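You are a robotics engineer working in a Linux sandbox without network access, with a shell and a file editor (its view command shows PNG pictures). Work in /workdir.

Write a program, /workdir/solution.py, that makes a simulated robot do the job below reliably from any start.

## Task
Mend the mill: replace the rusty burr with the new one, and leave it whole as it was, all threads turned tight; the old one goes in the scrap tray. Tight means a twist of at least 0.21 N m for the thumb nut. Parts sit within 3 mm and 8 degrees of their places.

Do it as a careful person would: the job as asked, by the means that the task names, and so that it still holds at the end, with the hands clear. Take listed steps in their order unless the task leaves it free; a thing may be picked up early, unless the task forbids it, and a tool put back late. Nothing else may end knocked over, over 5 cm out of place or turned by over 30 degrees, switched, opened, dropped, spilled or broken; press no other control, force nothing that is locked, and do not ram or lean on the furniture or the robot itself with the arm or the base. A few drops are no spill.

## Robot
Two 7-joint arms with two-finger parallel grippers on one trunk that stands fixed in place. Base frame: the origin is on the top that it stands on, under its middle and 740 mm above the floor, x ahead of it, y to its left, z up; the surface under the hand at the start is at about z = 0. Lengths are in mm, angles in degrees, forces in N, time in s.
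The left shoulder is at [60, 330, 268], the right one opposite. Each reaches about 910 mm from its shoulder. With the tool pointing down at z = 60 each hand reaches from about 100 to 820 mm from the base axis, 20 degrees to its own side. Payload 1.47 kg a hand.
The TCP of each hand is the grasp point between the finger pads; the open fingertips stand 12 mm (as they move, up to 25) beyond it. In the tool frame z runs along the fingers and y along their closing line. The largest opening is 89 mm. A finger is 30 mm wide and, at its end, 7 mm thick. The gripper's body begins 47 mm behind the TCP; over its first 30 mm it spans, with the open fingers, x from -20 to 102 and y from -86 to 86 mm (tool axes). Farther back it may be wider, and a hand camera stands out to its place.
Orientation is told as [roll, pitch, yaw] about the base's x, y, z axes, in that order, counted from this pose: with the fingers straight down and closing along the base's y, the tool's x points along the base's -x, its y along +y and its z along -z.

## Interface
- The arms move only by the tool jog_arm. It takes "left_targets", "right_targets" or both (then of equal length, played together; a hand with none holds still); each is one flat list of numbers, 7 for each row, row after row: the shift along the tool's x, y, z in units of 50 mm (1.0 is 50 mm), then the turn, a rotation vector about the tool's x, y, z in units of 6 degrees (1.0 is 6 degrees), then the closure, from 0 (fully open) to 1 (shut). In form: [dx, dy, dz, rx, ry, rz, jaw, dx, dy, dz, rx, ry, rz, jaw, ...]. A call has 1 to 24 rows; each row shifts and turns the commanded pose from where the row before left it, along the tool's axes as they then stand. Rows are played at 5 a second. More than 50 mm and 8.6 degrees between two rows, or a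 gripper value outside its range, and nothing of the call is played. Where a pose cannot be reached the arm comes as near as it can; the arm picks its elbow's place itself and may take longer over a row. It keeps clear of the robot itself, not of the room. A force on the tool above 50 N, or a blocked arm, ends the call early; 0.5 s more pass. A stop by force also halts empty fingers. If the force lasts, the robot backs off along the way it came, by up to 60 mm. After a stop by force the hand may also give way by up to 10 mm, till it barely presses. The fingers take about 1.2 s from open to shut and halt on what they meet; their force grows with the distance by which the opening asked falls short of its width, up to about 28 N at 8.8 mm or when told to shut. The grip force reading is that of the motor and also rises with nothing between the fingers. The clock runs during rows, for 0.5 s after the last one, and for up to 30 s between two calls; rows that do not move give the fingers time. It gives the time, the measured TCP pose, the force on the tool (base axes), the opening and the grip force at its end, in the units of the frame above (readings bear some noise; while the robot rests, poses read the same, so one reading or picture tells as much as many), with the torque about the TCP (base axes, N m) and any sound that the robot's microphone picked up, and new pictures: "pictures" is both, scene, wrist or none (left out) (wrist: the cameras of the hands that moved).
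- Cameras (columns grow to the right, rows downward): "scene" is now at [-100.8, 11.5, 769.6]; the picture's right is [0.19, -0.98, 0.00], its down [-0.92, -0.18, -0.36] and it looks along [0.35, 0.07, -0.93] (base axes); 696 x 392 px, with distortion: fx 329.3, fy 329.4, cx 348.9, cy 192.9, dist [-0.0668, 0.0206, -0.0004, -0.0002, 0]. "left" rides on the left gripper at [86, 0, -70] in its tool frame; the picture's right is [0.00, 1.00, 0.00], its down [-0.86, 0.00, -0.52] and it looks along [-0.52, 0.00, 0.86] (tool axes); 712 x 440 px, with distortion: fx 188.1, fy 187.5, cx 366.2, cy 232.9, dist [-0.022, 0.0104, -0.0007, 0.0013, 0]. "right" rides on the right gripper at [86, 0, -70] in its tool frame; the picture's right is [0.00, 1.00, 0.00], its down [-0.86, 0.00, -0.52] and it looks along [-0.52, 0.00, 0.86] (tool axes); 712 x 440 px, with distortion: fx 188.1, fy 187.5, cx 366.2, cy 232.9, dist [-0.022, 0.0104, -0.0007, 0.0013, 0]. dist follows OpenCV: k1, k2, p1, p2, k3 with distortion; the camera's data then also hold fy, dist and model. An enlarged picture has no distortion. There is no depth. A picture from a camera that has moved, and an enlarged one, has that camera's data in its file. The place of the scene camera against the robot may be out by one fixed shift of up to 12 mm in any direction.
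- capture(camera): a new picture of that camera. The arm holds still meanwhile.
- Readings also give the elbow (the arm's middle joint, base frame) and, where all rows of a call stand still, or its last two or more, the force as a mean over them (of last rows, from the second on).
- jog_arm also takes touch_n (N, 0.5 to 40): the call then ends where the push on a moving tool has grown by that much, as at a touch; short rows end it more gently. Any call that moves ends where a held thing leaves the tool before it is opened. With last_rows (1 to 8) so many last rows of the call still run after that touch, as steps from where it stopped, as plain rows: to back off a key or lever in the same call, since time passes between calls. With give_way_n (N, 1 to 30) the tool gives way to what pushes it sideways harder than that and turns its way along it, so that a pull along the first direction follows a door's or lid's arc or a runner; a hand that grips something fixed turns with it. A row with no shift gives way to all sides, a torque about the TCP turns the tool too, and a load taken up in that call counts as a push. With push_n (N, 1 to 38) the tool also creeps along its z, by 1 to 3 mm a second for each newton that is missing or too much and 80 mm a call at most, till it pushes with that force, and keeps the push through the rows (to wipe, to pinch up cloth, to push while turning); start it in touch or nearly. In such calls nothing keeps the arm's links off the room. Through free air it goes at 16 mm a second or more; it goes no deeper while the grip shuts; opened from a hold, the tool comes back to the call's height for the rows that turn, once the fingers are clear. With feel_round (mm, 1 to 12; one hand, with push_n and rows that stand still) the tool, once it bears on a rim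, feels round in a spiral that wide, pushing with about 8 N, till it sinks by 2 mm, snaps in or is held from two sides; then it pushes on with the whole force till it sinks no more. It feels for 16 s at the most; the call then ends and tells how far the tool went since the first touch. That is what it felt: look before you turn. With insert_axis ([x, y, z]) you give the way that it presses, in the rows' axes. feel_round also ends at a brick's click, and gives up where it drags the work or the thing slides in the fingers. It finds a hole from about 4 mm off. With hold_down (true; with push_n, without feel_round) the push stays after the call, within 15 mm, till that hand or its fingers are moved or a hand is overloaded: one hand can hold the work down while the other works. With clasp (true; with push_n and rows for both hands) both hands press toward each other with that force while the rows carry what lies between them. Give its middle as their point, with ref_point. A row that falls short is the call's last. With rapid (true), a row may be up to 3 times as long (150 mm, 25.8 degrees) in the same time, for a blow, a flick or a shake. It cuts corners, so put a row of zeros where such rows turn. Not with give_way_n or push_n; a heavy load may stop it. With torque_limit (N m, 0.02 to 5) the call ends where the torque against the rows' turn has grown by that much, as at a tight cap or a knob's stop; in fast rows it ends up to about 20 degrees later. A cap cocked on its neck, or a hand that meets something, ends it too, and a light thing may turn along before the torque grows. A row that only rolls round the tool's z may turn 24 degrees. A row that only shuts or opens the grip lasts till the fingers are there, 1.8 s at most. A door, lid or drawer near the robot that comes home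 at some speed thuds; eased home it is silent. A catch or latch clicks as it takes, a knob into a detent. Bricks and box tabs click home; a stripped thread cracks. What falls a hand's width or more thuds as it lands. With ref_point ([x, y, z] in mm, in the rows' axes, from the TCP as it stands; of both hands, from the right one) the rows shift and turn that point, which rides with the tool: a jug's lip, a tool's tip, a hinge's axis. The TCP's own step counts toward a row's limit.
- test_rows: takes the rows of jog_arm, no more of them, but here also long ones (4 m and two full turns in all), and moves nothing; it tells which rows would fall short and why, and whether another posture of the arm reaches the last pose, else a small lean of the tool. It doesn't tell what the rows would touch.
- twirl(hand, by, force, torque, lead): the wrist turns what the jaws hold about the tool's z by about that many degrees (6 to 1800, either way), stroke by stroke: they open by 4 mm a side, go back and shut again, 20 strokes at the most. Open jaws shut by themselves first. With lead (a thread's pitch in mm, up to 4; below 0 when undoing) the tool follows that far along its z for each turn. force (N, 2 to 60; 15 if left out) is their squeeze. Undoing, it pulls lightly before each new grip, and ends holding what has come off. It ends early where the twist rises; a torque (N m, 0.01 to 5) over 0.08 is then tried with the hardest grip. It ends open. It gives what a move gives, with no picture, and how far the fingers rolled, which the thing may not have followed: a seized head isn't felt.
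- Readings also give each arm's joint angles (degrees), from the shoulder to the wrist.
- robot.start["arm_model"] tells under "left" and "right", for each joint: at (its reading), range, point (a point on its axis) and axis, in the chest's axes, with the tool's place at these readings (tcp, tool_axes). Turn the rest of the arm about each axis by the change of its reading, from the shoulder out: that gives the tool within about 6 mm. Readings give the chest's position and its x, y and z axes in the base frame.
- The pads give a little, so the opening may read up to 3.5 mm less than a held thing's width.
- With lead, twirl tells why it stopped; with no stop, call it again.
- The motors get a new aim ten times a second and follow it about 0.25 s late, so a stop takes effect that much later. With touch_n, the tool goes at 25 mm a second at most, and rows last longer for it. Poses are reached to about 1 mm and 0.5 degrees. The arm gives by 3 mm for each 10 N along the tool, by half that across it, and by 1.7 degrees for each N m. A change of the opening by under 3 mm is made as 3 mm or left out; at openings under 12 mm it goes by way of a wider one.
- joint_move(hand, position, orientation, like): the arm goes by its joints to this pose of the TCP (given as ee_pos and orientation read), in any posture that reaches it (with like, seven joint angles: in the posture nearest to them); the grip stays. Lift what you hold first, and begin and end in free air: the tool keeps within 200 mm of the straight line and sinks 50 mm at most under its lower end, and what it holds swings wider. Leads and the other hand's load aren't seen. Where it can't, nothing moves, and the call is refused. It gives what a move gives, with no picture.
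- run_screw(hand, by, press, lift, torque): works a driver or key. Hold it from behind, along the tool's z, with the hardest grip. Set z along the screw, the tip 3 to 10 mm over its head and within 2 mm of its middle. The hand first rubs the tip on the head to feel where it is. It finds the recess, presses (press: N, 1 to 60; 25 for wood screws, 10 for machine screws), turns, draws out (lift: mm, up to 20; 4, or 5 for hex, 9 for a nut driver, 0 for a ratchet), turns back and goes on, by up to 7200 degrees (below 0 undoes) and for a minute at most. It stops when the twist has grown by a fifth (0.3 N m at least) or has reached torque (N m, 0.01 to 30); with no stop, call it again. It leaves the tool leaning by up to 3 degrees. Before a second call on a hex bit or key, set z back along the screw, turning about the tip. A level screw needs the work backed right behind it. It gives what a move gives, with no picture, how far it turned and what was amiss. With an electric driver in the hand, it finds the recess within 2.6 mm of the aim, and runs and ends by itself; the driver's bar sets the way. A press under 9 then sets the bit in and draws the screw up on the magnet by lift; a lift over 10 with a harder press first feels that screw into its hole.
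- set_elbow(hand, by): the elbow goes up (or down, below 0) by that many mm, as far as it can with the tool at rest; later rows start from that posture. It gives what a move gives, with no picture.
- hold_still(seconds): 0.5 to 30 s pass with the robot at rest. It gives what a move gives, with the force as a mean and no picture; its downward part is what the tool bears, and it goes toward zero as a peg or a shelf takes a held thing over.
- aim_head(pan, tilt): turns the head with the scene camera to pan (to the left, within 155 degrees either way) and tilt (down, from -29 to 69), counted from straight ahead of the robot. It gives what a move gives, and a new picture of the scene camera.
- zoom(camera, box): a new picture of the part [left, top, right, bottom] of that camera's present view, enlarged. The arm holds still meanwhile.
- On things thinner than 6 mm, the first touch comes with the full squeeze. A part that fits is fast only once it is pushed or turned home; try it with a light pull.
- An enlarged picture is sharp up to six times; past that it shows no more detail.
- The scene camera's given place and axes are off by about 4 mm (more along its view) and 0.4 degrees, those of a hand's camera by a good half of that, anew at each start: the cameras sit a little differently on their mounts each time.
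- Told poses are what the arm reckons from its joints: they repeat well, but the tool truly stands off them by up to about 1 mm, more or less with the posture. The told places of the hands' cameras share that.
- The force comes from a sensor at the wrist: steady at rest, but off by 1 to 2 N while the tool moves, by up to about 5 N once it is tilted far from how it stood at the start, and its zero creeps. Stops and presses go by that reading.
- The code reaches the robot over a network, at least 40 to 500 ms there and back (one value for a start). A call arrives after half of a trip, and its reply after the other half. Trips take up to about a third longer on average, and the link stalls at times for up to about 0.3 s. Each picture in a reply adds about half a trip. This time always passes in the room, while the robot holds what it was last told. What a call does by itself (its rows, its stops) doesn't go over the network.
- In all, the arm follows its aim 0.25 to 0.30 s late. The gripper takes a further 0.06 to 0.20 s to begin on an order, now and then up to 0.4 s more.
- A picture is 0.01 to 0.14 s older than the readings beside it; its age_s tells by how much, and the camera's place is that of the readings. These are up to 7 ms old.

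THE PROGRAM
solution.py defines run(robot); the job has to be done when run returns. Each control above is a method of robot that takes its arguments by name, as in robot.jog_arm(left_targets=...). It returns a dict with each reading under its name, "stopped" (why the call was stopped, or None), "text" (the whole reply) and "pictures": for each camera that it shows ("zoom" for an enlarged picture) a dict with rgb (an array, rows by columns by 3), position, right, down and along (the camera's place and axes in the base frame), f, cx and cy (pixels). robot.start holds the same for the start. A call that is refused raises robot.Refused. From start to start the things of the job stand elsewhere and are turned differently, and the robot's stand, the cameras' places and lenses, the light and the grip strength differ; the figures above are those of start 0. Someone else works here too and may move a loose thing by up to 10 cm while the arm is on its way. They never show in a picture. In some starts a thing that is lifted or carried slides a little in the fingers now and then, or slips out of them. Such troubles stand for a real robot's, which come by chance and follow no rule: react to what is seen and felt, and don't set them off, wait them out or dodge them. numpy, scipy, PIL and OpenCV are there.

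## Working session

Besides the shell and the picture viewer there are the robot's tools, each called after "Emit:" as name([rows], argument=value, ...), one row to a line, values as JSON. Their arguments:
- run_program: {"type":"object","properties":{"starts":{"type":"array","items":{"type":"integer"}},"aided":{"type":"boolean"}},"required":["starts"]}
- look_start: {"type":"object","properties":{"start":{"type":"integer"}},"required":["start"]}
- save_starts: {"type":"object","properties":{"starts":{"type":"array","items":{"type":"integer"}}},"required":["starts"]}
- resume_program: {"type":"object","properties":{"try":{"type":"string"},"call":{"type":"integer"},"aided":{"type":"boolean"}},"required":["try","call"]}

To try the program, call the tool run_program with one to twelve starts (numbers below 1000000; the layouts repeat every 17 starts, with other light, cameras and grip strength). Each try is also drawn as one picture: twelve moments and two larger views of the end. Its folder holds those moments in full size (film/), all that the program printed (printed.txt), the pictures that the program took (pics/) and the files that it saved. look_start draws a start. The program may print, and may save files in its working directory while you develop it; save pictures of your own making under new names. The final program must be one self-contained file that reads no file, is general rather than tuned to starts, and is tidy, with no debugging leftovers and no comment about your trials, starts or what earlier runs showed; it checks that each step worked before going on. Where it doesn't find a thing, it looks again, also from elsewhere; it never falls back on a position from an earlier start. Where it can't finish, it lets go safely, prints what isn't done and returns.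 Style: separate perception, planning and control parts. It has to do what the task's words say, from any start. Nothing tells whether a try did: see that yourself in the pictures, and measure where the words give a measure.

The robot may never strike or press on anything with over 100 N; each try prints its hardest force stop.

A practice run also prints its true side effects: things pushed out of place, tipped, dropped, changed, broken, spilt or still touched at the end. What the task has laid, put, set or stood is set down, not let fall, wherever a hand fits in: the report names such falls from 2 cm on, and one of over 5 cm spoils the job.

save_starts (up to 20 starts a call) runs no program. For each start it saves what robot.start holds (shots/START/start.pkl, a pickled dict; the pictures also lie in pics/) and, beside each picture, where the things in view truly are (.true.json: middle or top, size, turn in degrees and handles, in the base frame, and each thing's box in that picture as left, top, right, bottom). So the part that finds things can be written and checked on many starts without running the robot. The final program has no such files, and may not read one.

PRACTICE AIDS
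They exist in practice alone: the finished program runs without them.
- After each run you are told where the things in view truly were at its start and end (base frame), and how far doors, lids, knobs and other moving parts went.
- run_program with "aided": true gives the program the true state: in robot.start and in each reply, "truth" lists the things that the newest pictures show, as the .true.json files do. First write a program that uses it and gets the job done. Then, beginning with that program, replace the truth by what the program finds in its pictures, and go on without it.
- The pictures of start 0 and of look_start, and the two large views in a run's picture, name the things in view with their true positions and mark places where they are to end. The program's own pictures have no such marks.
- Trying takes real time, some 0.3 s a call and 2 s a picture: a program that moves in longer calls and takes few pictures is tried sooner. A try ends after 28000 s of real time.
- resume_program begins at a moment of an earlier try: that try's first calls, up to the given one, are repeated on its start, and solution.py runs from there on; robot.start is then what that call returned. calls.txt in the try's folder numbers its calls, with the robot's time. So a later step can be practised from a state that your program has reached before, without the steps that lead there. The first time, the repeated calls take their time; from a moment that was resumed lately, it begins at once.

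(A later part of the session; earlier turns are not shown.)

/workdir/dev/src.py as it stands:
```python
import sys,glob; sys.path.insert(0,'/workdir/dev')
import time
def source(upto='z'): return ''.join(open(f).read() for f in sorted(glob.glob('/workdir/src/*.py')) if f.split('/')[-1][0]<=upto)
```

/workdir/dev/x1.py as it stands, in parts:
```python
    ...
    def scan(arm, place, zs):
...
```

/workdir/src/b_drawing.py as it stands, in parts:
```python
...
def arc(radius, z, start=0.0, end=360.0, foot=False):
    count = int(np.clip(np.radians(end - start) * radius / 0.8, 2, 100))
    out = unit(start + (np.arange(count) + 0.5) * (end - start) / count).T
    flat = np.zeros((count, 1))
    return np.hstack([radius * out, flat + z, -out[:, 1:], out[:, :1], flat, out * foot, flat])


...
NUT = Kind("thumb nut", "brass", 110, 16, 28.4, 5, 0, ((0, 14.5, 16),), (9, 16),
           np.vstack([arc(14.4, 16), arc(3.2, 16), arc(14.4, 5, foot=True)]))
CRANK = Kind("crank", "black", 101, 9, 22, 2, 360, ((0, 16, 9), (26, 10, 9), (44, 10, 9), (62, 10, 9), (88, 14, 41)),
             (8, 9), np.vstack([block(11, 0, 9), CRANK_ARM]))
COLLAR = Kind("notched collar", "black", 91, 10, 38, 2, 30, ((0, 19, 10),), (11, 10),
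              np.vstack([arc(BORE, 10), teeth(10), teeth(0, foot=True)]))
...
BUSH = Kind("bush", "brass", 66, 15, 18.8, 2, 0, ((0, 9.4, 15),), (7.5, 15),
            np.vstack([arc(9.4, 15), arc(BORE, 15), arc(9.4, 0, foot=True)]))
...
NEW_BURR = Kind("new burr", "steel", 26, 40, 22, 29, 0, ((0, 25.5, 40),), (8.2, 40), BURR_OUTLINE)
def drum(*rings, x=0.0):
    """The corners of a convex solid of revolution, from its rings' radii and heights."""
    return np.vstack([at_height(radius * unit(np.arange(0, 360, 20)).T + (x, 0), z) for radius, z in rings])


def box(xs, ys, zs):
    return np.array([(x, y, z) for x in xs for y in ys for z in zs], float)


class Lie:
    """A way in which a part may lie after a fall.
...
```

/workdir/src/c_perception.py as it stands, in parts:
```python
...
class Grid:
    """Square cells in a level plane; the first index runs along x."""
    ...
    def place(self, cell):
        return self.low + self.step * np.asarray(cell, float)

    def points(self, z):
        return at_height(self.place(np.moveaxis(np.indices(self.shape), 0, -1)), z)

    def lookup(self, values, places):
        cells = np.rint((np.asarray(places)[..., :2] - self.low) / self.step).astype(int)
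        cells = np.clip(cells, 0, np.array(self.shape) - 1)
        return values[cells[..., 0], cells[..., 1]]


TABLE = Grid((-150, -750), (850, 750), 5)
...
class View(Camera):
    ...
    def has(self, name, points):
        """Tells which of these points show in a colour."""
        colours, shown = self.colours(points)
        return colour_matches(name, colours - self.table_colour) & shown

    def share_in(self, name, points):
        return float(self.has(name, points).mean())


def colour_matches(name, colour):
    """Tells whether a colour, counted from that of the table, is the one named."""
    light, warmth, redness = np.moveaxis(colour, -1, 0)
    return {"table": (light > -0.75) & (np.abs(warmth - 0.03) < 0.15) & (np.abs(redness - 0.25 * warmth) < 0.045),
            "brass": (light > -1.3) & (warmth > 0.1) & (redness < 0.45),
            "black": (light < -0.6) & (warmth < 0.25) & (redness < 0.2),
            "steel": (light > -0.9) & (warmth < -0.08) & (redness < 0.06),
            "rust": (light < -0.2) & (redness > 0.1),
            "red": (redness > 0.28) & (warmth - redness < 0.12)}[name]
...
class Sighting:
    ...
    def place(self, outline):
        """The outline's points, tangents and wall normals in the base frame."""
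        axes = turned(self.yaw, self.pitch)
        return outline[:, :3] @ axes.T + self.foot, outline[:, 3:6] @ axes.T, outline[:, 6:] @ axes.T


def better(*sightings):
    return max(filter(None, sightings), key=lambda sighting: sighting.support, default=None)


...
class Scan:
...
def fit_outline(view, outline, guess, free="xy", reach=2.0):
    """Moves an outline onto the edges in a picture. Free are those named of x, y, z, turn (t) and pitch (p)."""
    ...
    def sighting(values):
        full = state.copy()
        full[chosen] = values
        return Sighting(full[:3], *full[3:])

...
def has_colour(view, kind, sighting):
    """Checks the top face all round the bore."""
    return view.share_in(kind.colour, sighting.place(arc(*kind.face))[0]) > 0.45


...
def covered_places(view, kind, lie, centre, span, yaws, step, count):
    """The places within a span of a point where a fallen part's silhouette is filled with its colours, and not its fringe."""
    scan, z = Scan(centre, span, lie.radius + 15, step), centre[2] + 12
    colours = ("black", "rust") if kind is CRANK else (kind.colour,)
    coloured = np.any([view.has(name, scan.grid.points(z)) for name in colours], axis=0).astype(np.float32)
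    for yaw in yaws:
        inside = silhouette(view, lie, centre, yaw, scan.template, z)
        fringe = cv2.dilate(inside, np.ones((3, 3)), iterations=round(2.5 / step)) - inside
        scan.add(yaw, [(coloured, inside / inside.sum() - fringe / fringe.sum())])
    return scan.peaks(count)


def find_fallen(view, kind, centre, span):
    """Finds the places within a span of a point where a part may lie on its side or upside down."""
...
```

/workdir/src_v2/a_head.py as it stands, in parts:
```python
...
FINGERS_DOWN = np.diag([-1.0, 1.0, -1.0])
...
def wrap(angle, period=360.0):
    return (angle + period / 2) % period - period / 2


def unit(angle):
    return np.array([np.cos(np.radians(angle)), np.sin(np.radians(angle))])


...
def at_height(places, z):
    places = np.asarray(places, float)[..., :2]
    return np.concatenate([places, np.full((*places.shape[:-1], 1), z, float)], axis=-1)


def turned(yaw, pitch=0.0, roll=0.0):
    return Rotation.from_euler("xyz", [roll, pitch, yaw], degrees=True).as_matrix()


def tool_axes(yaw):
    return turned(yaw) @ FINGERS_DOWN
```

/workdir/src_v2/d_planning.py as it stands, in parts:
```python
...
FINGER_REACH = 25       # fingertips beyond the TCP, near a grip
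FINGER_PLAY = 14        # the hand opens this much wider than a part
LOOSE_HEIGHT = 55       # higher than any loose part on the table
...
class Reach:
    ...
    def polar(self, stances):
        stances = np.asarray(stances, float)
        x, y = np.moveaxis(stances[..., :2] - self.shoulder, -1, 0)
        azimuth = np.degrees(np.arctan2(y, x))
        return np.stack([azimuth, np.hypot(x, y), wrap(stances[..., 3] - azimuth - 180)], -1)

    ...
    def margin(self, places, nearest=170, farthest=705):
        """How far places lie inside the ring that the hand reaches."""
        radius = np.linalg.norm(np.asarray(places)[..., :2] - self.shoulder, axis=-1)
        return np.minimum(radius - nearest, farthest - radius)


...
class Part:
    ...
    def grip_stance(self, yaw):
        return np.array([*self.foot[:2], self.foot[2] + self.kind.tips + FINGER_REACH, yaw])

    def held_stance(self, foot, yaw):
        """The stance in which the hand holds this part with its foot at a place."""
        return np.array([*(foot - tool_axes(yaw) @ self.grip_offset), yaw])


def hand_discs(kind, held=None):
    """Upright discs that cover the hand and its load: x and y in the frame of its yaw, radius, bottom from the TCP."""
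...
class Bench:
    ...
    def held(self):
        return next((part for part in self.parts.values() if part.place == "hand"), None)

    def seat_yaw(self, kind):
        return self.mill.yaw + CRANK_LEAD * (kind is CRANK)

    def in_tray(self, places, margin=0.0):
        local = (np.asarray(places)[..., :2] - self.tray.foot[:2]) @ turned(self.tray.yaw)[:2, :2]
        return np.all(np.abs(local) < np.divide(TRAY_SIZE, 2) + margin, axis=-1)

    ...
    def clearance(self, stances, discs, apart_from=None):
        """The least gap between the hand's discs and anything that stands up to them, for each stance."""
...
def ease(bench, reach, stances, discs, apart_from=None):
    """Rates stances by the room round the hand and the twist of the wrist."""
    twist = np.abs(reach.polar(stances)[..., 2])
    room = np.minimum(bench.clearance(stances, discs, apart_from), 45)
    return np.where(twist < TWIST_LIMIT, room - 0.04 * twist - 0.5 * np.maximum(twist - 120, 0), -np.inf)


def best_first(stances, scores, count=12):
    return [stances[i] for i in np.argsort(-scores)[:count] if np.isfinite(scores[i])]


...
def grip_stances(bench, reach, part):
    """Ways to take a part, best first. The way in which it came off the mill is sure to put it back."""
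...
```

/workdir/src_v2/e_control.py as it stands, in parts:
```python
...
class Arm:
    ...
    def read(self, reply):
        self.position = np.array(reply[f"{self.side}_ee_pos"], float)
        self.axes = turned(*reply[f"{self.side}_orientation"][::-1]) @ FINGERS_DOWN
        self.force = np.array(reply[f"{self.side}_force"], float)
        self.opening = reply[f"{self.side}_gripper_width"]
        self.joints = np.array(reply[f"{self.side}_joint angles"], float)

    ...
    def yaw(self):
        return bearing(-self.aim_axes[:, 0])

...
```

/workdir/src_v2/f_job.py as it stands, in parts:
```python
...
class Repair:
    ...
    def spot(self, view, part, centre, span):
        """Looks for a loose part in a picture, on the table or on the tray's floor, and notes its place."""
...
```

View /tmp/m.png

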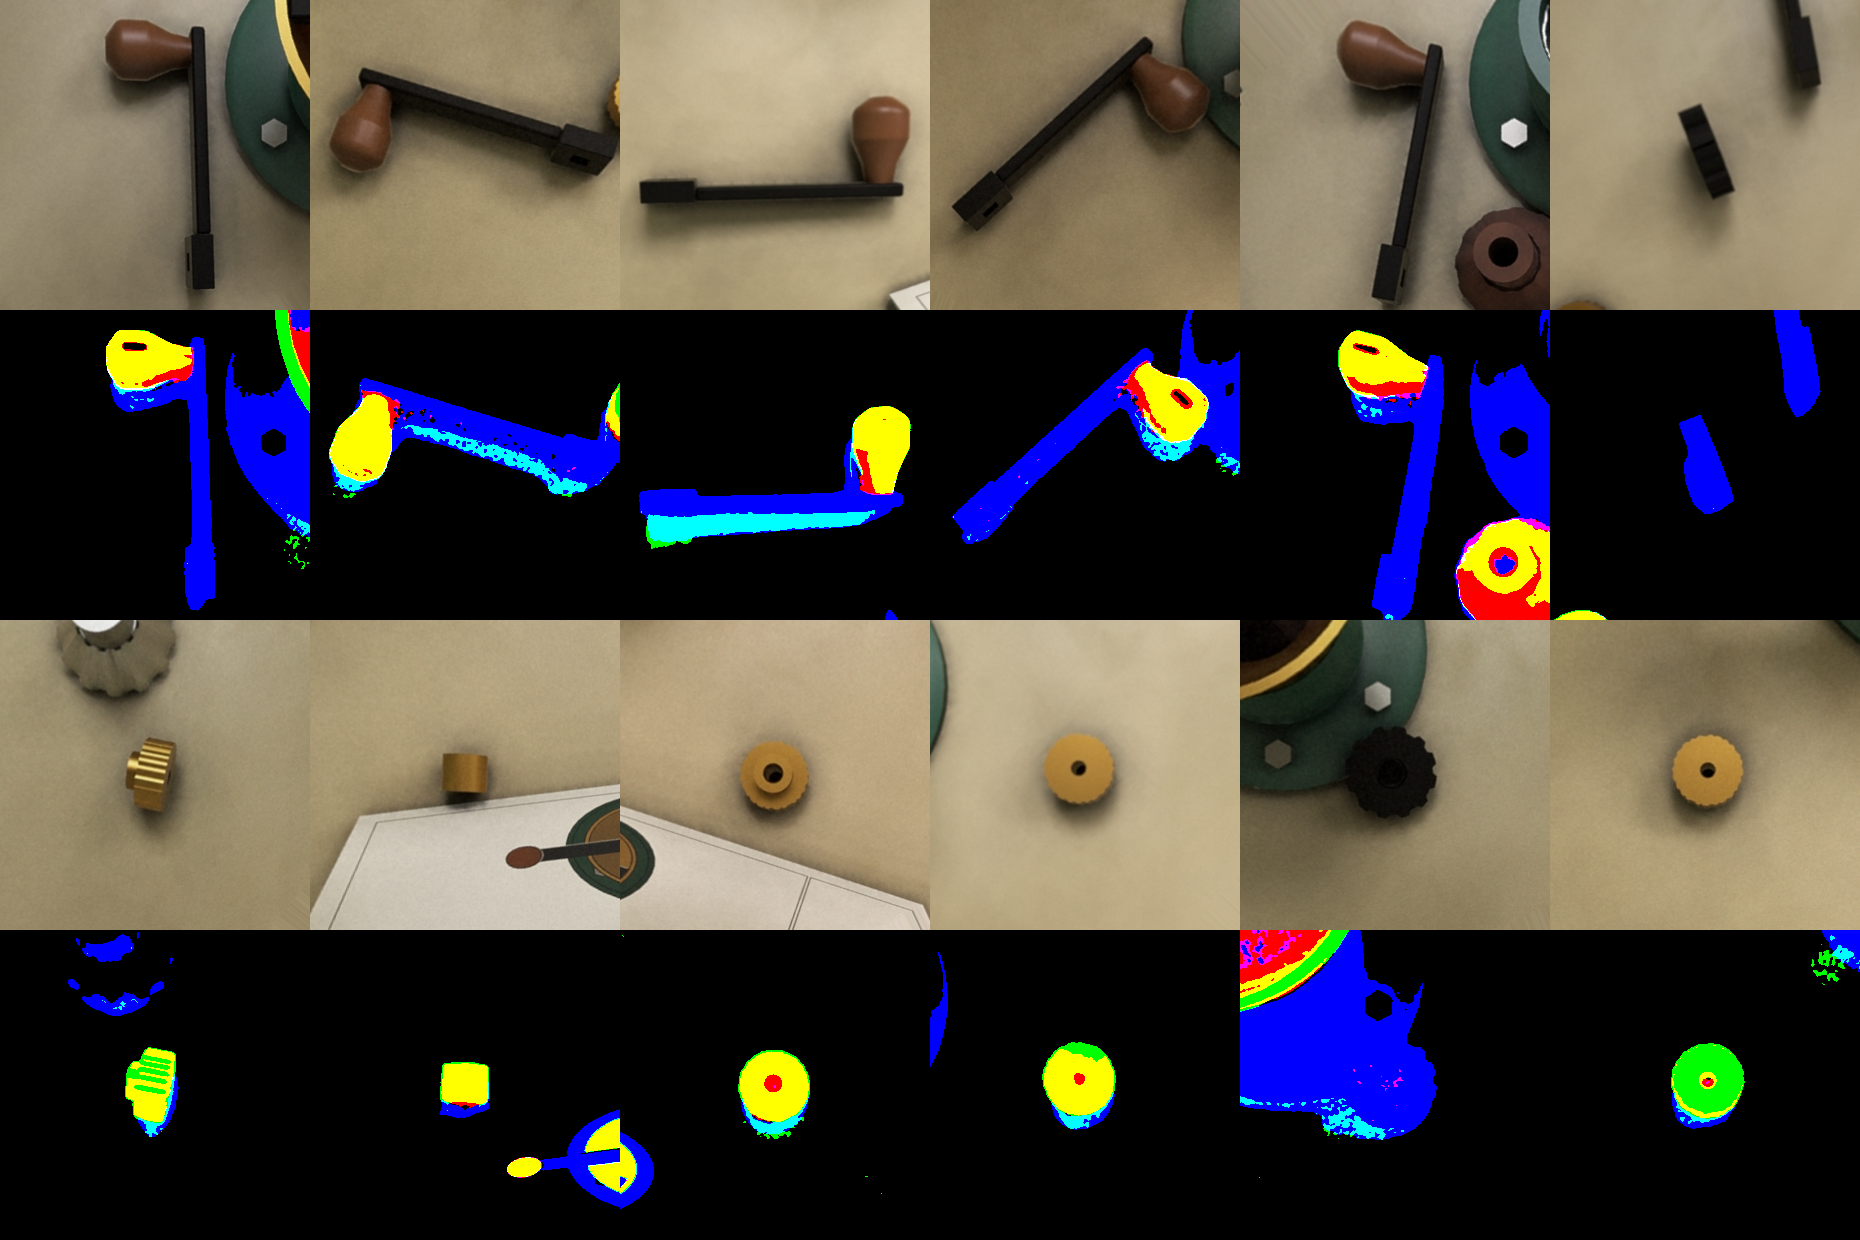

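```bash
cd /workdir; python3 - <<'P'
p='src/c_perception.py'; s=open(p).read()
s=s.replace('''    def share_in(self, name, points):
        return float(self.has(name, points).mean())
''','''    def share_in(self, name, points):
        return float(self.has(name, points).mean())

    def likeness(self, kind, points):
        """Grades from 0 to 1 how much these points look like a part, rather than like the table or a shadow on it."""
        colours, shown = self.colours(points)
        light, warmth, redness = np.moveaxis(colours - self.table_colour, -1, 0)
        grade = (warmth - redness - 0.15) / 0.2 if kind.colour == "brass" else (-light - 0.9) / 0.7
        if kind is CRANK:
            grade = np.maximum(grade, (redness - 0.08) / 0.12)
        return (np.clip(grade, 0, 1) * shown).astype(np.float32)
''')
s=s.replace('''    colours = ("black", "rust") if kind is CRANK else (kind.colour,)
    coloured = np.any([view.has(name, scan.grid.points(z)) for name in colours], axis=0).astype(np.float32)
''','''    likeness = view.likeness(kind, scan.grid.points(z))
''').replace("[(coloured, inside","[(likeness, inside")
open(p,'w').write(s)
P
cd dev; python3 t9.py
```

```text
0 147 thumb nut 8.0 | up (0.8, 1) | [(1, 0.92, 1, 0), (0, 0.64, 4, 266), (0, 0.61, 6, 84)] up 0.80 down 0.37 0.6s
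0 186 thumb nut 8.0 | up (0.79, 1) | [(1, 0.92, 1, 0), (0, 0.63, 6, 140), (1, 0.43, 164, 0)] up 0.79 down 0.40 0.7s
0 166 crank 13.0 | up None | [(1, 0.74, 43, 92), (1, 0.73, 43, 92), (0, 0.38, 40, 72)]  4.4s
0 205 crank 13.0 | up None | [(1, 0.64, 37, 96), (0, 0.46, 50, 100), (0, 0.45, 49, 100)]  4.5s
0 241 crank 13.0 | up None | [(1, 0.68, 38, 80), (0, 0.38, 133, 218), (0, 0.34, 33, 36)]  4.6s
0 186 notched collar 5.0 | up (0.68, 2) | [(0, 0.49, 5, 42), (0, 0.48, 4, 84), (0, 0.45, 167, 48)]  0.5s
0 222 bush 8.0 | up (0.95, 1) | [(0, 0.62, 1, 0)]  0.3s
2 154 thumb nut 8.0 | up None | [(1, 0.92, 1, 0), (0, 0.62, 7, 46), (0, 0.61, 3, 240)] up 0.34 down 0.54 0.5s
2 190 thumb nut 8.0 | up None | [(1, 0.91, 1, 0), (0, 0.67, 7, 104)] up 0.40 down 0.60 0.6s
2 172 crank 13.0 | up None | [(0, 0.76, 42, 280), (1, 0.44, 49, 278), (1, 0.38, 41, 144)]  4.7s
2 190 crank 13.0 | up None | [(0, 0.65, 40, 280), (1, 0.39, 40, 282), (0, 0.31, 101, 48)]  4.8s
2 190 notched collar 19.0 | up None | [(0, 0.83, 1, 112), (0, 0.51, 58, 98), (0, 0.41, 109, 92)]  0.6s
2 250 notched collar 19.0 | up None | [(0, 0.83, 0, 110), (0, 0.44, 144, 84), (0, 0.39, 98, 156)]  0.6s
2 231 bush 8.0 | up (0.76, 1) | [(0, 0.66, 1, 138), (0, 0.47, 106, 100), (0, 0.43, 107, 172)]  0.4s
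4 153 thumb nut 8.0 | up (0.76, 2) | [(1, 0.91, 3, 0), (0, 0.6, 4, 246), (0, 0.59, 6, 68)] up 0.76 down 0.38 0.6s
4 172 thumb nut 8.0 | up (0.94, 3) | [(1, 0.87, 5, 0), (0, 0.7, 5, 122), (0, 0.63, 5, 348)] up 0.94 down 0.17 0.7s
4 226 thumb nut 8.0 | up (0.97, 2) | [(1, 0.86, 6, 0), (0, 0.7, 3, 48), (0, 0.6, 118, 342)] up 0.97 down 0.19 0.6s
4 172 crank 13.0 | up None | [(1, 0.72, 43, 162), (0, 0.38, 50, 164), (0, 0.36, 42, 8)]  4.8s
4 190 notched collar 5.0 | up (0.71, 1) | [(0, 0.47, 7, 96), (0, 0.44, 11, 78), (0, 0.4, 8, 138)]  0.5s
4 226 bush 9.0 | up None | [(0, 0.87, 1, 0), (0, 0.43, 112, 72), (0, 0.4, 125, 30)]  0.4s
4 245 bush 9.0 | up None | [(0, 0.87, 1, -2), (0, 0.65, 113, 102), (0, 0.24, 104, 156)]  0.4s
6 149 thumb nut 8.0 | up (0.67, 3) | [(1, 0.92, 4, 0), (0, 0.65, 7, 266), (0, 0.63, 3, 74)] up 0.68 down 0.19 0.7s
6 241 thumb nut 8.0 | up (0.85, 3) | [(1, 0.94, 6, 0), (0, 0.74, 3, 92), (0, 0.73, 4, 270)] up 0.86 down 0.14 0.6s
6 167 crank 13.0 | up None | [(1, 0.69, 44, 2), (0, 0.43, 43, 356), (0, 0.35, 56, 180)]  4.6s
6 185 notched collar 5.0 | up (0.7, 2) | [(0, 0.58, 70, 176), (0, 0.47, 6, 24), (0, 0.43, 10, 84)]  0.4s
6 223 bush 8.0 | up (0.9, 3) | [(0, 0.7, 3, 116), (0, 0.44, 88, 120), (0, 0.42, 96, 152)]  0.3s
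7 149 thumb nut 8.0 | up None | [(1, 0.92, 1, 0), (0, 0.62, 4, 250), (0, 0.61, 5, 72)] up 0.34 down 0.55 0.7s
7 167 crank 13.0 | up None | [(0, 0.72, 42, 222), (1, 0.43, 49, 220), (1, 0.41, 120, 154)]  4.4s
7 185 notched collar 5.0 | up (0.61, 1) | [(0, 0.51, 6, 18), (0, 0.49, 9, 98), (0, 0.43, 7, 144)]  0.5s
12 151 thumb nut 15.0 | up None | [(0, 0.75, 3, 256), (1, 0.51, 2, 0), (0, 0.32, 164, 46)] up 0.30 down 0.29 0.6s
12 187 thumb nut 15.0 | up None | [(0, 0.91, 2, 256), (1, 0.73, 7, 0), (0, 0.49, 139, 248)] up 0.25 down 0.27 0.7s
12 224 thumb nut 15.0 | up None | [(0, 0.85, 2, 254), (1, 0.53, 6, 0), (0, 0.53, 105, 270)] up 0.25 down 0.18 0.7s
12 242 thumb nut 15.0 | up None | [(0, 0.87, 2, 258), (1, 0.57, 3, 0), (0, 0.51, 108, 246)] up 0.25 down 0.24 0.6s
12 169 crank 21.0 | up (0.99, 43) | [(1, 0.41, 45, 348), (0, 0.4, 45, 348), (1, 0.35, 35, 166)]  4.4s
12 187 notched collar 9.0 | up None | [(0, 0.42, 9, 54), (0, 0.38, 10, 42), (0, 0.38, 88, 64)]  0.5s
12 224 notched collar 9.0 | up None | [(0, 0.55, 8, 54), (0, 0.29, 71, 172), (0, 0.29, 45, 74)]  0.5s
12 242 notched collar 9.0 | up None | [(0, 0.49, 8, 104), (0, 0.44, 59, 144), (0, 0.37, 71, 24)]  0.5s
12 224 bush 8.0 | up (0.83, 3) | [(0, 0.68, 101, 78), (0, 0.67, 101, 78), (0, 0.64, 3, 108)]  0.4s
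12 242 bush 8.0 | up (0.86, 4) | [(0, 0.62, 5, 54), (0, 0.61, 101, 156), (0, 0.61, 105, 82)]  0.4s
```

```bash
cd /workdir; grep -n "class Lie" -A22 src/b_drawing.py | head -40; grep -n "def likeness\|def find_fallen\|class Scan" src/c_perception.py; grep -n "hand_discs(" src/*.py
```

```text
97:class Lie:
98-    """A way in which a part may lie after a fall.
99-
100-    Its origin is on the table under the part's middle (the crank's knob), and what was its top points along -x.
101-    A hold is the place and turn of a hand that grips it, and the width between the fingers; the first is for righting it.
102-    """
103-
104-    def __init__(self, solids, axes, period, holds):
105-        solids = [solid @ axes.T for solid in solids]
106-        corners = np.vstack(solids)
107-        origin = (corners[:, 0].min() + corners[:, 0].max()) / 2, solids[0][:, 1].mean(), corners[:, 2].min()
108-        self.solids, self.period, self.holds = [solid - origin for solid in solids], period, holds
109-        self.radius = np.linalg.norm((corners - origin)[:, :2], axis=1).max()
110-        self.discs = ((0, self.radius, np.ptp(corners[:, 2])),)
111-
112-
113-ON_ITS_SIDE = turned(0, -90)
114-NUT_SOLIDS = [drum((14.4, 5), (14.4, 16)), drum((7.5, 0), (7.5, 5))]
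115-CRANK_SOLIDS = [drum((7.5, 15), (12, 24), (12, 35), (6, 41), x=88), drum((6, 5), (7.5, 15), x=88),
116-                box((11, 97), (-6.8, 6.8), (0.5, 5)), box((-11, 11), (-11, 11), (0, 9))]
117-OVERTURNED_NUT = Lie(NUT_SOLIDS, turned(0, 180), 0, [(-1, 0, 0, 28.4)])
118-OVERTURNED_NUT_OUTLINE = np.vstack([arc(14.4, 11), arc(7.5, 16), arc(4, 16), arc(14.4, 0, foot=True)])
119-LIES = {NUT: [Lie(NUT_SOLIDS, ON_ITS_SIDE, 360, [(-9, 0, 0, 28.4), (0, 0, 90, 16)]), OVERTURNED_NUT],
105:    def likeness(self, kind, points):
157:class Scan:
291:def find_fallen(view, kind, centre, span):
src/d_planning.py:98:def hand_discs(kind, held=None):
src/d_planning.py:189:    return best_first(stances, ease(bench, reach, stances, hand_discs(NUT)) - 0.1 * np.abs(twists - twist), len(twists))
src/d_planning.py:197:        scores = ease(bench, reach, stances, hand_discs(part.kind), part)
src/d_planning.py:200:        scores = ease(bench, reach, stances + (0, 0, LOOSE_HEIGHT, 0), hand_discs(part.kind), part)
src/d_planning.py:209:    scores = ease(bench, reach, stances + (0, 0, 2 * LOOSE_HEIGHT, 0), hand_discs(part.kind))
src/d_planning.py:221:    discs = hand_discs(part.kind, part)
src/d_planning.py:233:    scores = ease(bench, reach, stances, hand_discs(part.kind)) + np.minimum(reach.margin(stances), 30)
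src/f_job.py:186:        discs = hand_discs(kind, held)
src/f_job.py:225:                if self.bench.clearance(sweep, hand_discs(NUT)[:3]).min() > -10 and arm.can_move([*sweep, *low]):
```

```bash
cd /workdir; cat > dev/ed.py <<'P'
class Ed:
    def __init__(s,p): s.p='/workdir/src/'+p; s.s=open(s.p).read()
    def r(s,a,b):
        assert s.s.count(a)==1,(s.s.count(a),a[:80]); s.s=s.s.replace(a,b); return s
    def between(s,a,b,new):
        i=s.s.index(a); j=s.s.index(b,i+1); s.s=s.s[:i]+new+s.s[j:]; return s
    def w(s): open(s.p,'w').write(s.s)
P
python3 - <<'P'
import sys; sys.path.insert(0,'dev')
from ed import Ed
Ed('a_head.py').r('''def tool_axes(yaw):
    return turned(yaw) @ FINGERS_DOWN''','''def tool_axes(yaw, pitch=0.0):
    """The tool's axes at a yaw; a pitch raises the side of the hand that carries the camera."""
    return turned(yaw, pitch) @ FINGERS_DOWN''').w()

Ed('b_drawing.py').between('class Lie:','MILL_OUTLINE =','''class Lie:
    """A way in which a part may lie after a fall.

    The origin is on the table under the part's middle (the crank's: under its knob). On its side, its top points along -x.
    The two holds are where the fingers grip it, closing along y and along x: x, y and the width between them.
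    """

    def __init__(self, solids, axes, period, holds):
        solids = [solid @ axes.T for solid in solids]
        corners = np.vstack(solids)
        origin = (corners[:, 0].min() + corners[:, 0].max()) / 2, solids[0][:, 1].mean(), corners[:, 2].min()
        self.solids, self.period, self.holds = [solid - origin for solid in solids], period, holds
        self.tipped = axes[2, 2] < 0.5
        self.radius = np.linalg.norm((corners - origin)[:, :2], axis=1).max()
        self.discs = ((0, self.radius, np.ptp(corners[:, 2])),)


ON_ITS_SIDE, UPSIDE_DOWN, PROPPED_UP = turned(0, -90), turned(0, 180), turned(0)
NUT_SOLIDS = [drum((14.4, 5), (14.4, 16)), drum((7.5, 0), (7.5, 5))]
COLLAR_SOLIDS = [drum((18.5, 0), (18.5, 10))]
CRANK_SOLIDS = [drum((7.5, 15), (12, 24), (12, 35), (6, 41), x=88), drum((6, 5), (7.5, 15), x=88),
                box((11, 97), (-6.8, 6.8), (0.5, 5)), box((-11, 11), (-11, 11), (0, 9))]
LIES = {NUT: [Lie(NUT_SOLIDS, ON_ITS_SIDE, 360, [(-9, 0, 28.4), (0, 0, 16)]),
              Lie(NUT_SOLIDS, UPSIDE_DOWN, 0, [(-1, 0, 28.4), (0, 0, 28.4)])],
        CRANK: [Lie(CRANK_SOLIDS, turned(0, -82) @ turned(90 * side), 360, [(-9, 0, 24), (17, -40 * side, 5.5)])
                for side in (-1, 1)],
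        COLLAR: [Lie(COLLAR_SOLIDS, ON_ITS_SIDE, 180, [(-11, 0, 37), (0, 0, 10)]),
                 Lie(COLLAR_SOLIDS, PROPPED_UP, 0, [(0, 0, 37), (0, 0, 37)])],
        BUSH: [Lie([drum((9.4, 0), (9.4, 15))], ON_ITS_SIDE, 180, [(-9, 0, 18.8), (0, 0, 15)])]}
OVERTURNED_NUT_OUTLINE = np.vstack([arc(14.4, 11), arc(7.5, 16), arc(4, 16), arc(14.4, 0, foot=True)])

''').w()

e=Ed('c_perception.py')
e.r('''def find_part(view, kind, centre, span, yaw=None):''','''def is_overturned(view, kind, sighting):
    """The nut has nearly the same outline either way up."""
    return kind is NUT and fit_outline(view, OVERTURNED_NUT_OUTLINE, sighting, reach=3.0).support > sighting.support


def find_part(view, kind, centre, span, yaw=None):''')
e.r('''    return better(*(fit for fit in fits if fit.support > 0.55 and has_colour(view, kind, fit)))''',
'''    return better(*(fit for fit in fits if fit.support > 0.55 and has_colour(view, kind, fit)
                    and not is_overturned(view, kind, fit)))''')
e.between('def find_fallen','def find_on_spindle','''def find_fallen(view, kind, centre, span):
    """Finds all places within a span of a point where a part seems to lie as it fell."""
    found = []
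    for lie in LIES.get(kind, ()):
        yaws, turns = (np.arange(0, lie.period, 6), np.arange(-10, 11, 2)) if lie.period else ([0], np.zeros(1))
        for guess in covered_places(view, kind, lie, centre, span, yaws, 1.2 + 0.6 * (kind is CRANK), count=4):
            for fit in covered_places(view, kind, lie, guess.foot, 5, guess.yaw + turns, 0.6, count=1):
                fit.lie = lie
                found.append(fit)
    return [fit for fit in found if fit.support > 0.55]


''').w()

e=Ed('d_planning.py')
e.r('''# Planning. A stance is a pose of a hand with its fingers straight down: x, y and z of the TCP, and yaw.''',
'''# Planning. A stance is a pose of a hand: x, y and z of the TCP, and yaw. The fingers point straight
# down, unless a pitch follows.''')
e.r('''CRANK_LEAD =''','''TILTS = (-12, 66)       # the hand's pitch as it takes a fallen part, and as it stands it up
CRANK_LEAD =''')
e.between('@dataclass(eq=False)\nclass Part','    def grip_stance','''@dataclass(eq=False)
class Part:
    kind: Kind
    foot: np.ndarray
    yaw: float
    place: str                  # "mill" (on its seat), "spindle" (short of it), "table", "tray", "hand" or "lost"
    lie: Lie = None             # how it lies, if it has fallen over; foot and yaw are then the lie's
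    askew: bool = False         # it may sit badly in the fingers, and wants a new grip
    mill_turn: float = 0.0      # the grip's turn with which it came off the mill
    grip_turn: float = 0.0      # the hand's yaw counted from the part's
    grip_width: float = 0.0
    grip_offset: np.ndarray = field(default_factory=lambda: np.zeros(3))    # the foot from the TCP, tool axes

    @property
    def loose(self):
        return self.place in ("table", "tray")

    @property
    def shape(self):
        return self.lie or self.kind

    def update(self, sighting):
        self.foot, self.lie = sighting.foot, sighting.lie
        if self.shape.period:
            self.yaw += wrap(sighting.yaw - self.yaw, self.shape.period)

    def discs(self):
        return [(*(self.foot[:2] + x * unit(self.yaw)), radius, self.foot[2] + top) for x, radius, top in self.shape.discs]

    def hold(self, turn):
        """The stance and the width for gripping a fallen part, with the hand turned from it by a multiple of 90."""
        x, y, width = self.lie.holds[round(turn / 90) % 2]
        return np.array([*(self.foot + turned(self.yaw) @ (x, y, FINGER_REACH + 2)), self.yaw + turn]), width

''')
e.between('def hand_discs','class Bench','''def hand_discs(width, held=None):
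    """Upright discs that cover the hand and its load: x and y in the frame of its yaw, radius, bottom from the TCP."""
    half = (width + FINGER_PLAY) / 2
    discs = [(0, 0, 48, 47), (-45, 0, 36, 47), (-78, 0, 32, 47)]
    for side in (-1, 1):
        discs += [(0, side * (half + 3), 17, -FINGER_REACH), (0, side * (half + 22), 20, 0), (0, side * 54, 32, 47)]
    if held:
        bottom = -held.grip_offset[2]
        discs += [(*(x * unit(-held.grip_turn)), radius, bottom - 0.2 * x) for x, radius, _ in held.shape.discs]
    return np.array(discs, float)


def tilting_discs(part):
    """The same for a hand that goes through all its pitches with a fallen part, and for the wrist behind it."""
    return np.array([(0, 0, max(part.lie.radius, 50), -FINGER_REACH), (-78, 0, 40, 20), (0, -54, 36, 0), (0, 54, 36, 0),
                     (55, -50, 42, -10), (55, 50, 42, -10), (130, 0, 65, -5), (225, 0, 135, 30)], float)


''')
e.r('''    def obstacles(self, apart_from=None):''','''    def has_room_at(self, place, part):
        """Tells whether a part can lie at a place, or something else is known to be there."""
        x, y, radius, _ = self.obstacles(apart_from=part).T
        return TABLE.lookup(self.open_space, place) > -20 and np.all(np.hypot(x - place[0], y - place[1]) > 0.8 * radius)

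    def obstacles(self, apart_from=None):''')
e.r('hand_discs(NUT))','hand_discs(NUT.width))')
e.between('def grip_stances','def tray_stances','''def grip_stances(bench, reach, part):
    """Ways to take a part, best first. The way in which it came off the mill is sure to put it back."""
    turns = np.arange(0, 360, 180 if part.kind.period >= 180 else 30)
    stances = np.array([part.grip_stance(part.yaw + part.mill_turn + turn) for turn in turns])
    if part.loose:
        scores = ease(bench, reach, stances, hand_discs(part.kind.width), part)
        scores[0] += 25 * (part.kind is not NEW_BURR)
    else:
        scores = ease(bench, reach, stances + (0, 0, LOOSE_HEIGHT, 0), hand_discs(part.kind.width), part)
    return best_first(stances, scores)


def holding_stances(bench, reach, part):
    """Ways to take a fallen part as it lies, best first."""
    holds = [part.hold(turn) for turn in (0, 90, 180, 270)]
    scores = np.array([ease(bench, reach, stance, hand_discs(width), part) for stance, width in holds])
    return best_first([stance for stance, _ in holds], scores)


def seating_stances(bench, reach, part):
    """Ways to hold a part on its seat in the mill, best first: as it was, else turned so that it looks the same."""
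    turns = np.arange(0, 360, part.kind.period or 30)
    seat = at_height(bench.mill.foot, part.kind.seat)
    stances = np.array([part.held_stance(seat, bench.seat_yaw(part.kind) + part.mill_turn + turn) for turn in turns])
    if part.kind.period:
        offset = wrap(part.grip_turn - part.mill_turn, part.kind.period)
        stances = np.array([part.held_stance(seat, yaw + offset) for yaw in stances[:, 3]])
    scores = ease(bench, reach, stances + (0, 0, 2 * LOOSE_HEIGHT, 0), hand_discs(part.kind.width))
    scores[0] += 60 * (part.kind is not NEW_BURR)
    return best_first(stances, scores)


def free_spots(bench, reaches, twists):
    """Places on the table that are in easy reach of these arms, each with the yaws of these twists of the first arm."""
    spots = Grid((120, -600), (600, 600), 20).points(0).reshape(-1, 3)
    spots = spots[np.all([reach.margin(spots, 220, 620) > 0 for reach in reaches], axis=0) & ~bench.in_tray(spots)]
    azimuths = reaches[0].polar(np.hstack([spots, spots[:, :1]]))[:, 0]
    return [(spot, azimuth + 180 + twist) for spot, azimuth in zip(spots, azimuths) for twist in twists]


def parking_stances(bench, reach, part, start, taker):
    """Free spots on the table for a held part, best first. They lie near the mill, and suit the next taker too."""
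    stances = np.array([part.held_stance(*spot) for spot in free_spots(bench, (reach, taker), np.arange(-120, 121, 30))])
    discs = hand_discs(part.kind.width, part)
    twisting = np.abs(reach.polar(stances)[:, 2] - reach.polar(start)[2])
    way = np.linalg.norm(stances[:, :2] - bench.mill.foot[:2], axis=1) + 0.4 * twisting
    next_twist = taker.polar(stances + (0, 0, 0, part.mill_turn - part.grip_turn))[:, 2]
    fit = (bench.clearance(stances, discs) > 12) & (np.abs(next_twist) < 135)
    return best_first(stances, np.where(fit, ease(bench, reach, stances, discs) - 0.08 * way, -np.inf), 30)[::3]


def room_to_tilt(bench, reach, stances, part):
    """Above zero where a hand can stand a fallen part up. It leans over sideways, which keeps the wrist off the table."""
    _, radius, twist = np.moveaxis(reach.polar(stances), -1, 0)
    return np.min([bench.clearance(stances, tilting_discs(part), part), 30 - np.abs(np.abs(twist) - 100),
                   radius - 250, 580 - radius], axis=0)


def tilting_spots(bench, reach, part, start):
    """Stances in which to lay down a fallen part so that it can be stood up there, best first."""
    spots = free_spots(bench, (reach,), (-110, -90, 90, 110))
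    room = room_to_tilt(bench, reach, np.array([(*spot[:2], FINGER_REACH, yaw) for spot, yaw in spots]), part)
    stances = np.array([part.held_stance(spot, yaw + part.grip_turn) for spot, yaw in spots])
    scores = np.minimum(room, 30) - 0.02 * np.linalg.norm(stances[:, :2] - start[:2], axis=1)
    return best_first(stances, np.where((room > 12) & (np.abs(reach.polar(stances)[:, 2]) < 165), scores, -np.inf), 30)[::3]


''')
e.r('hand_discs(part.kind)) + np.minimum','hand_discs(part.kind.width)) + np.minimum')
e.w()
P
```

```text
(no output)
```

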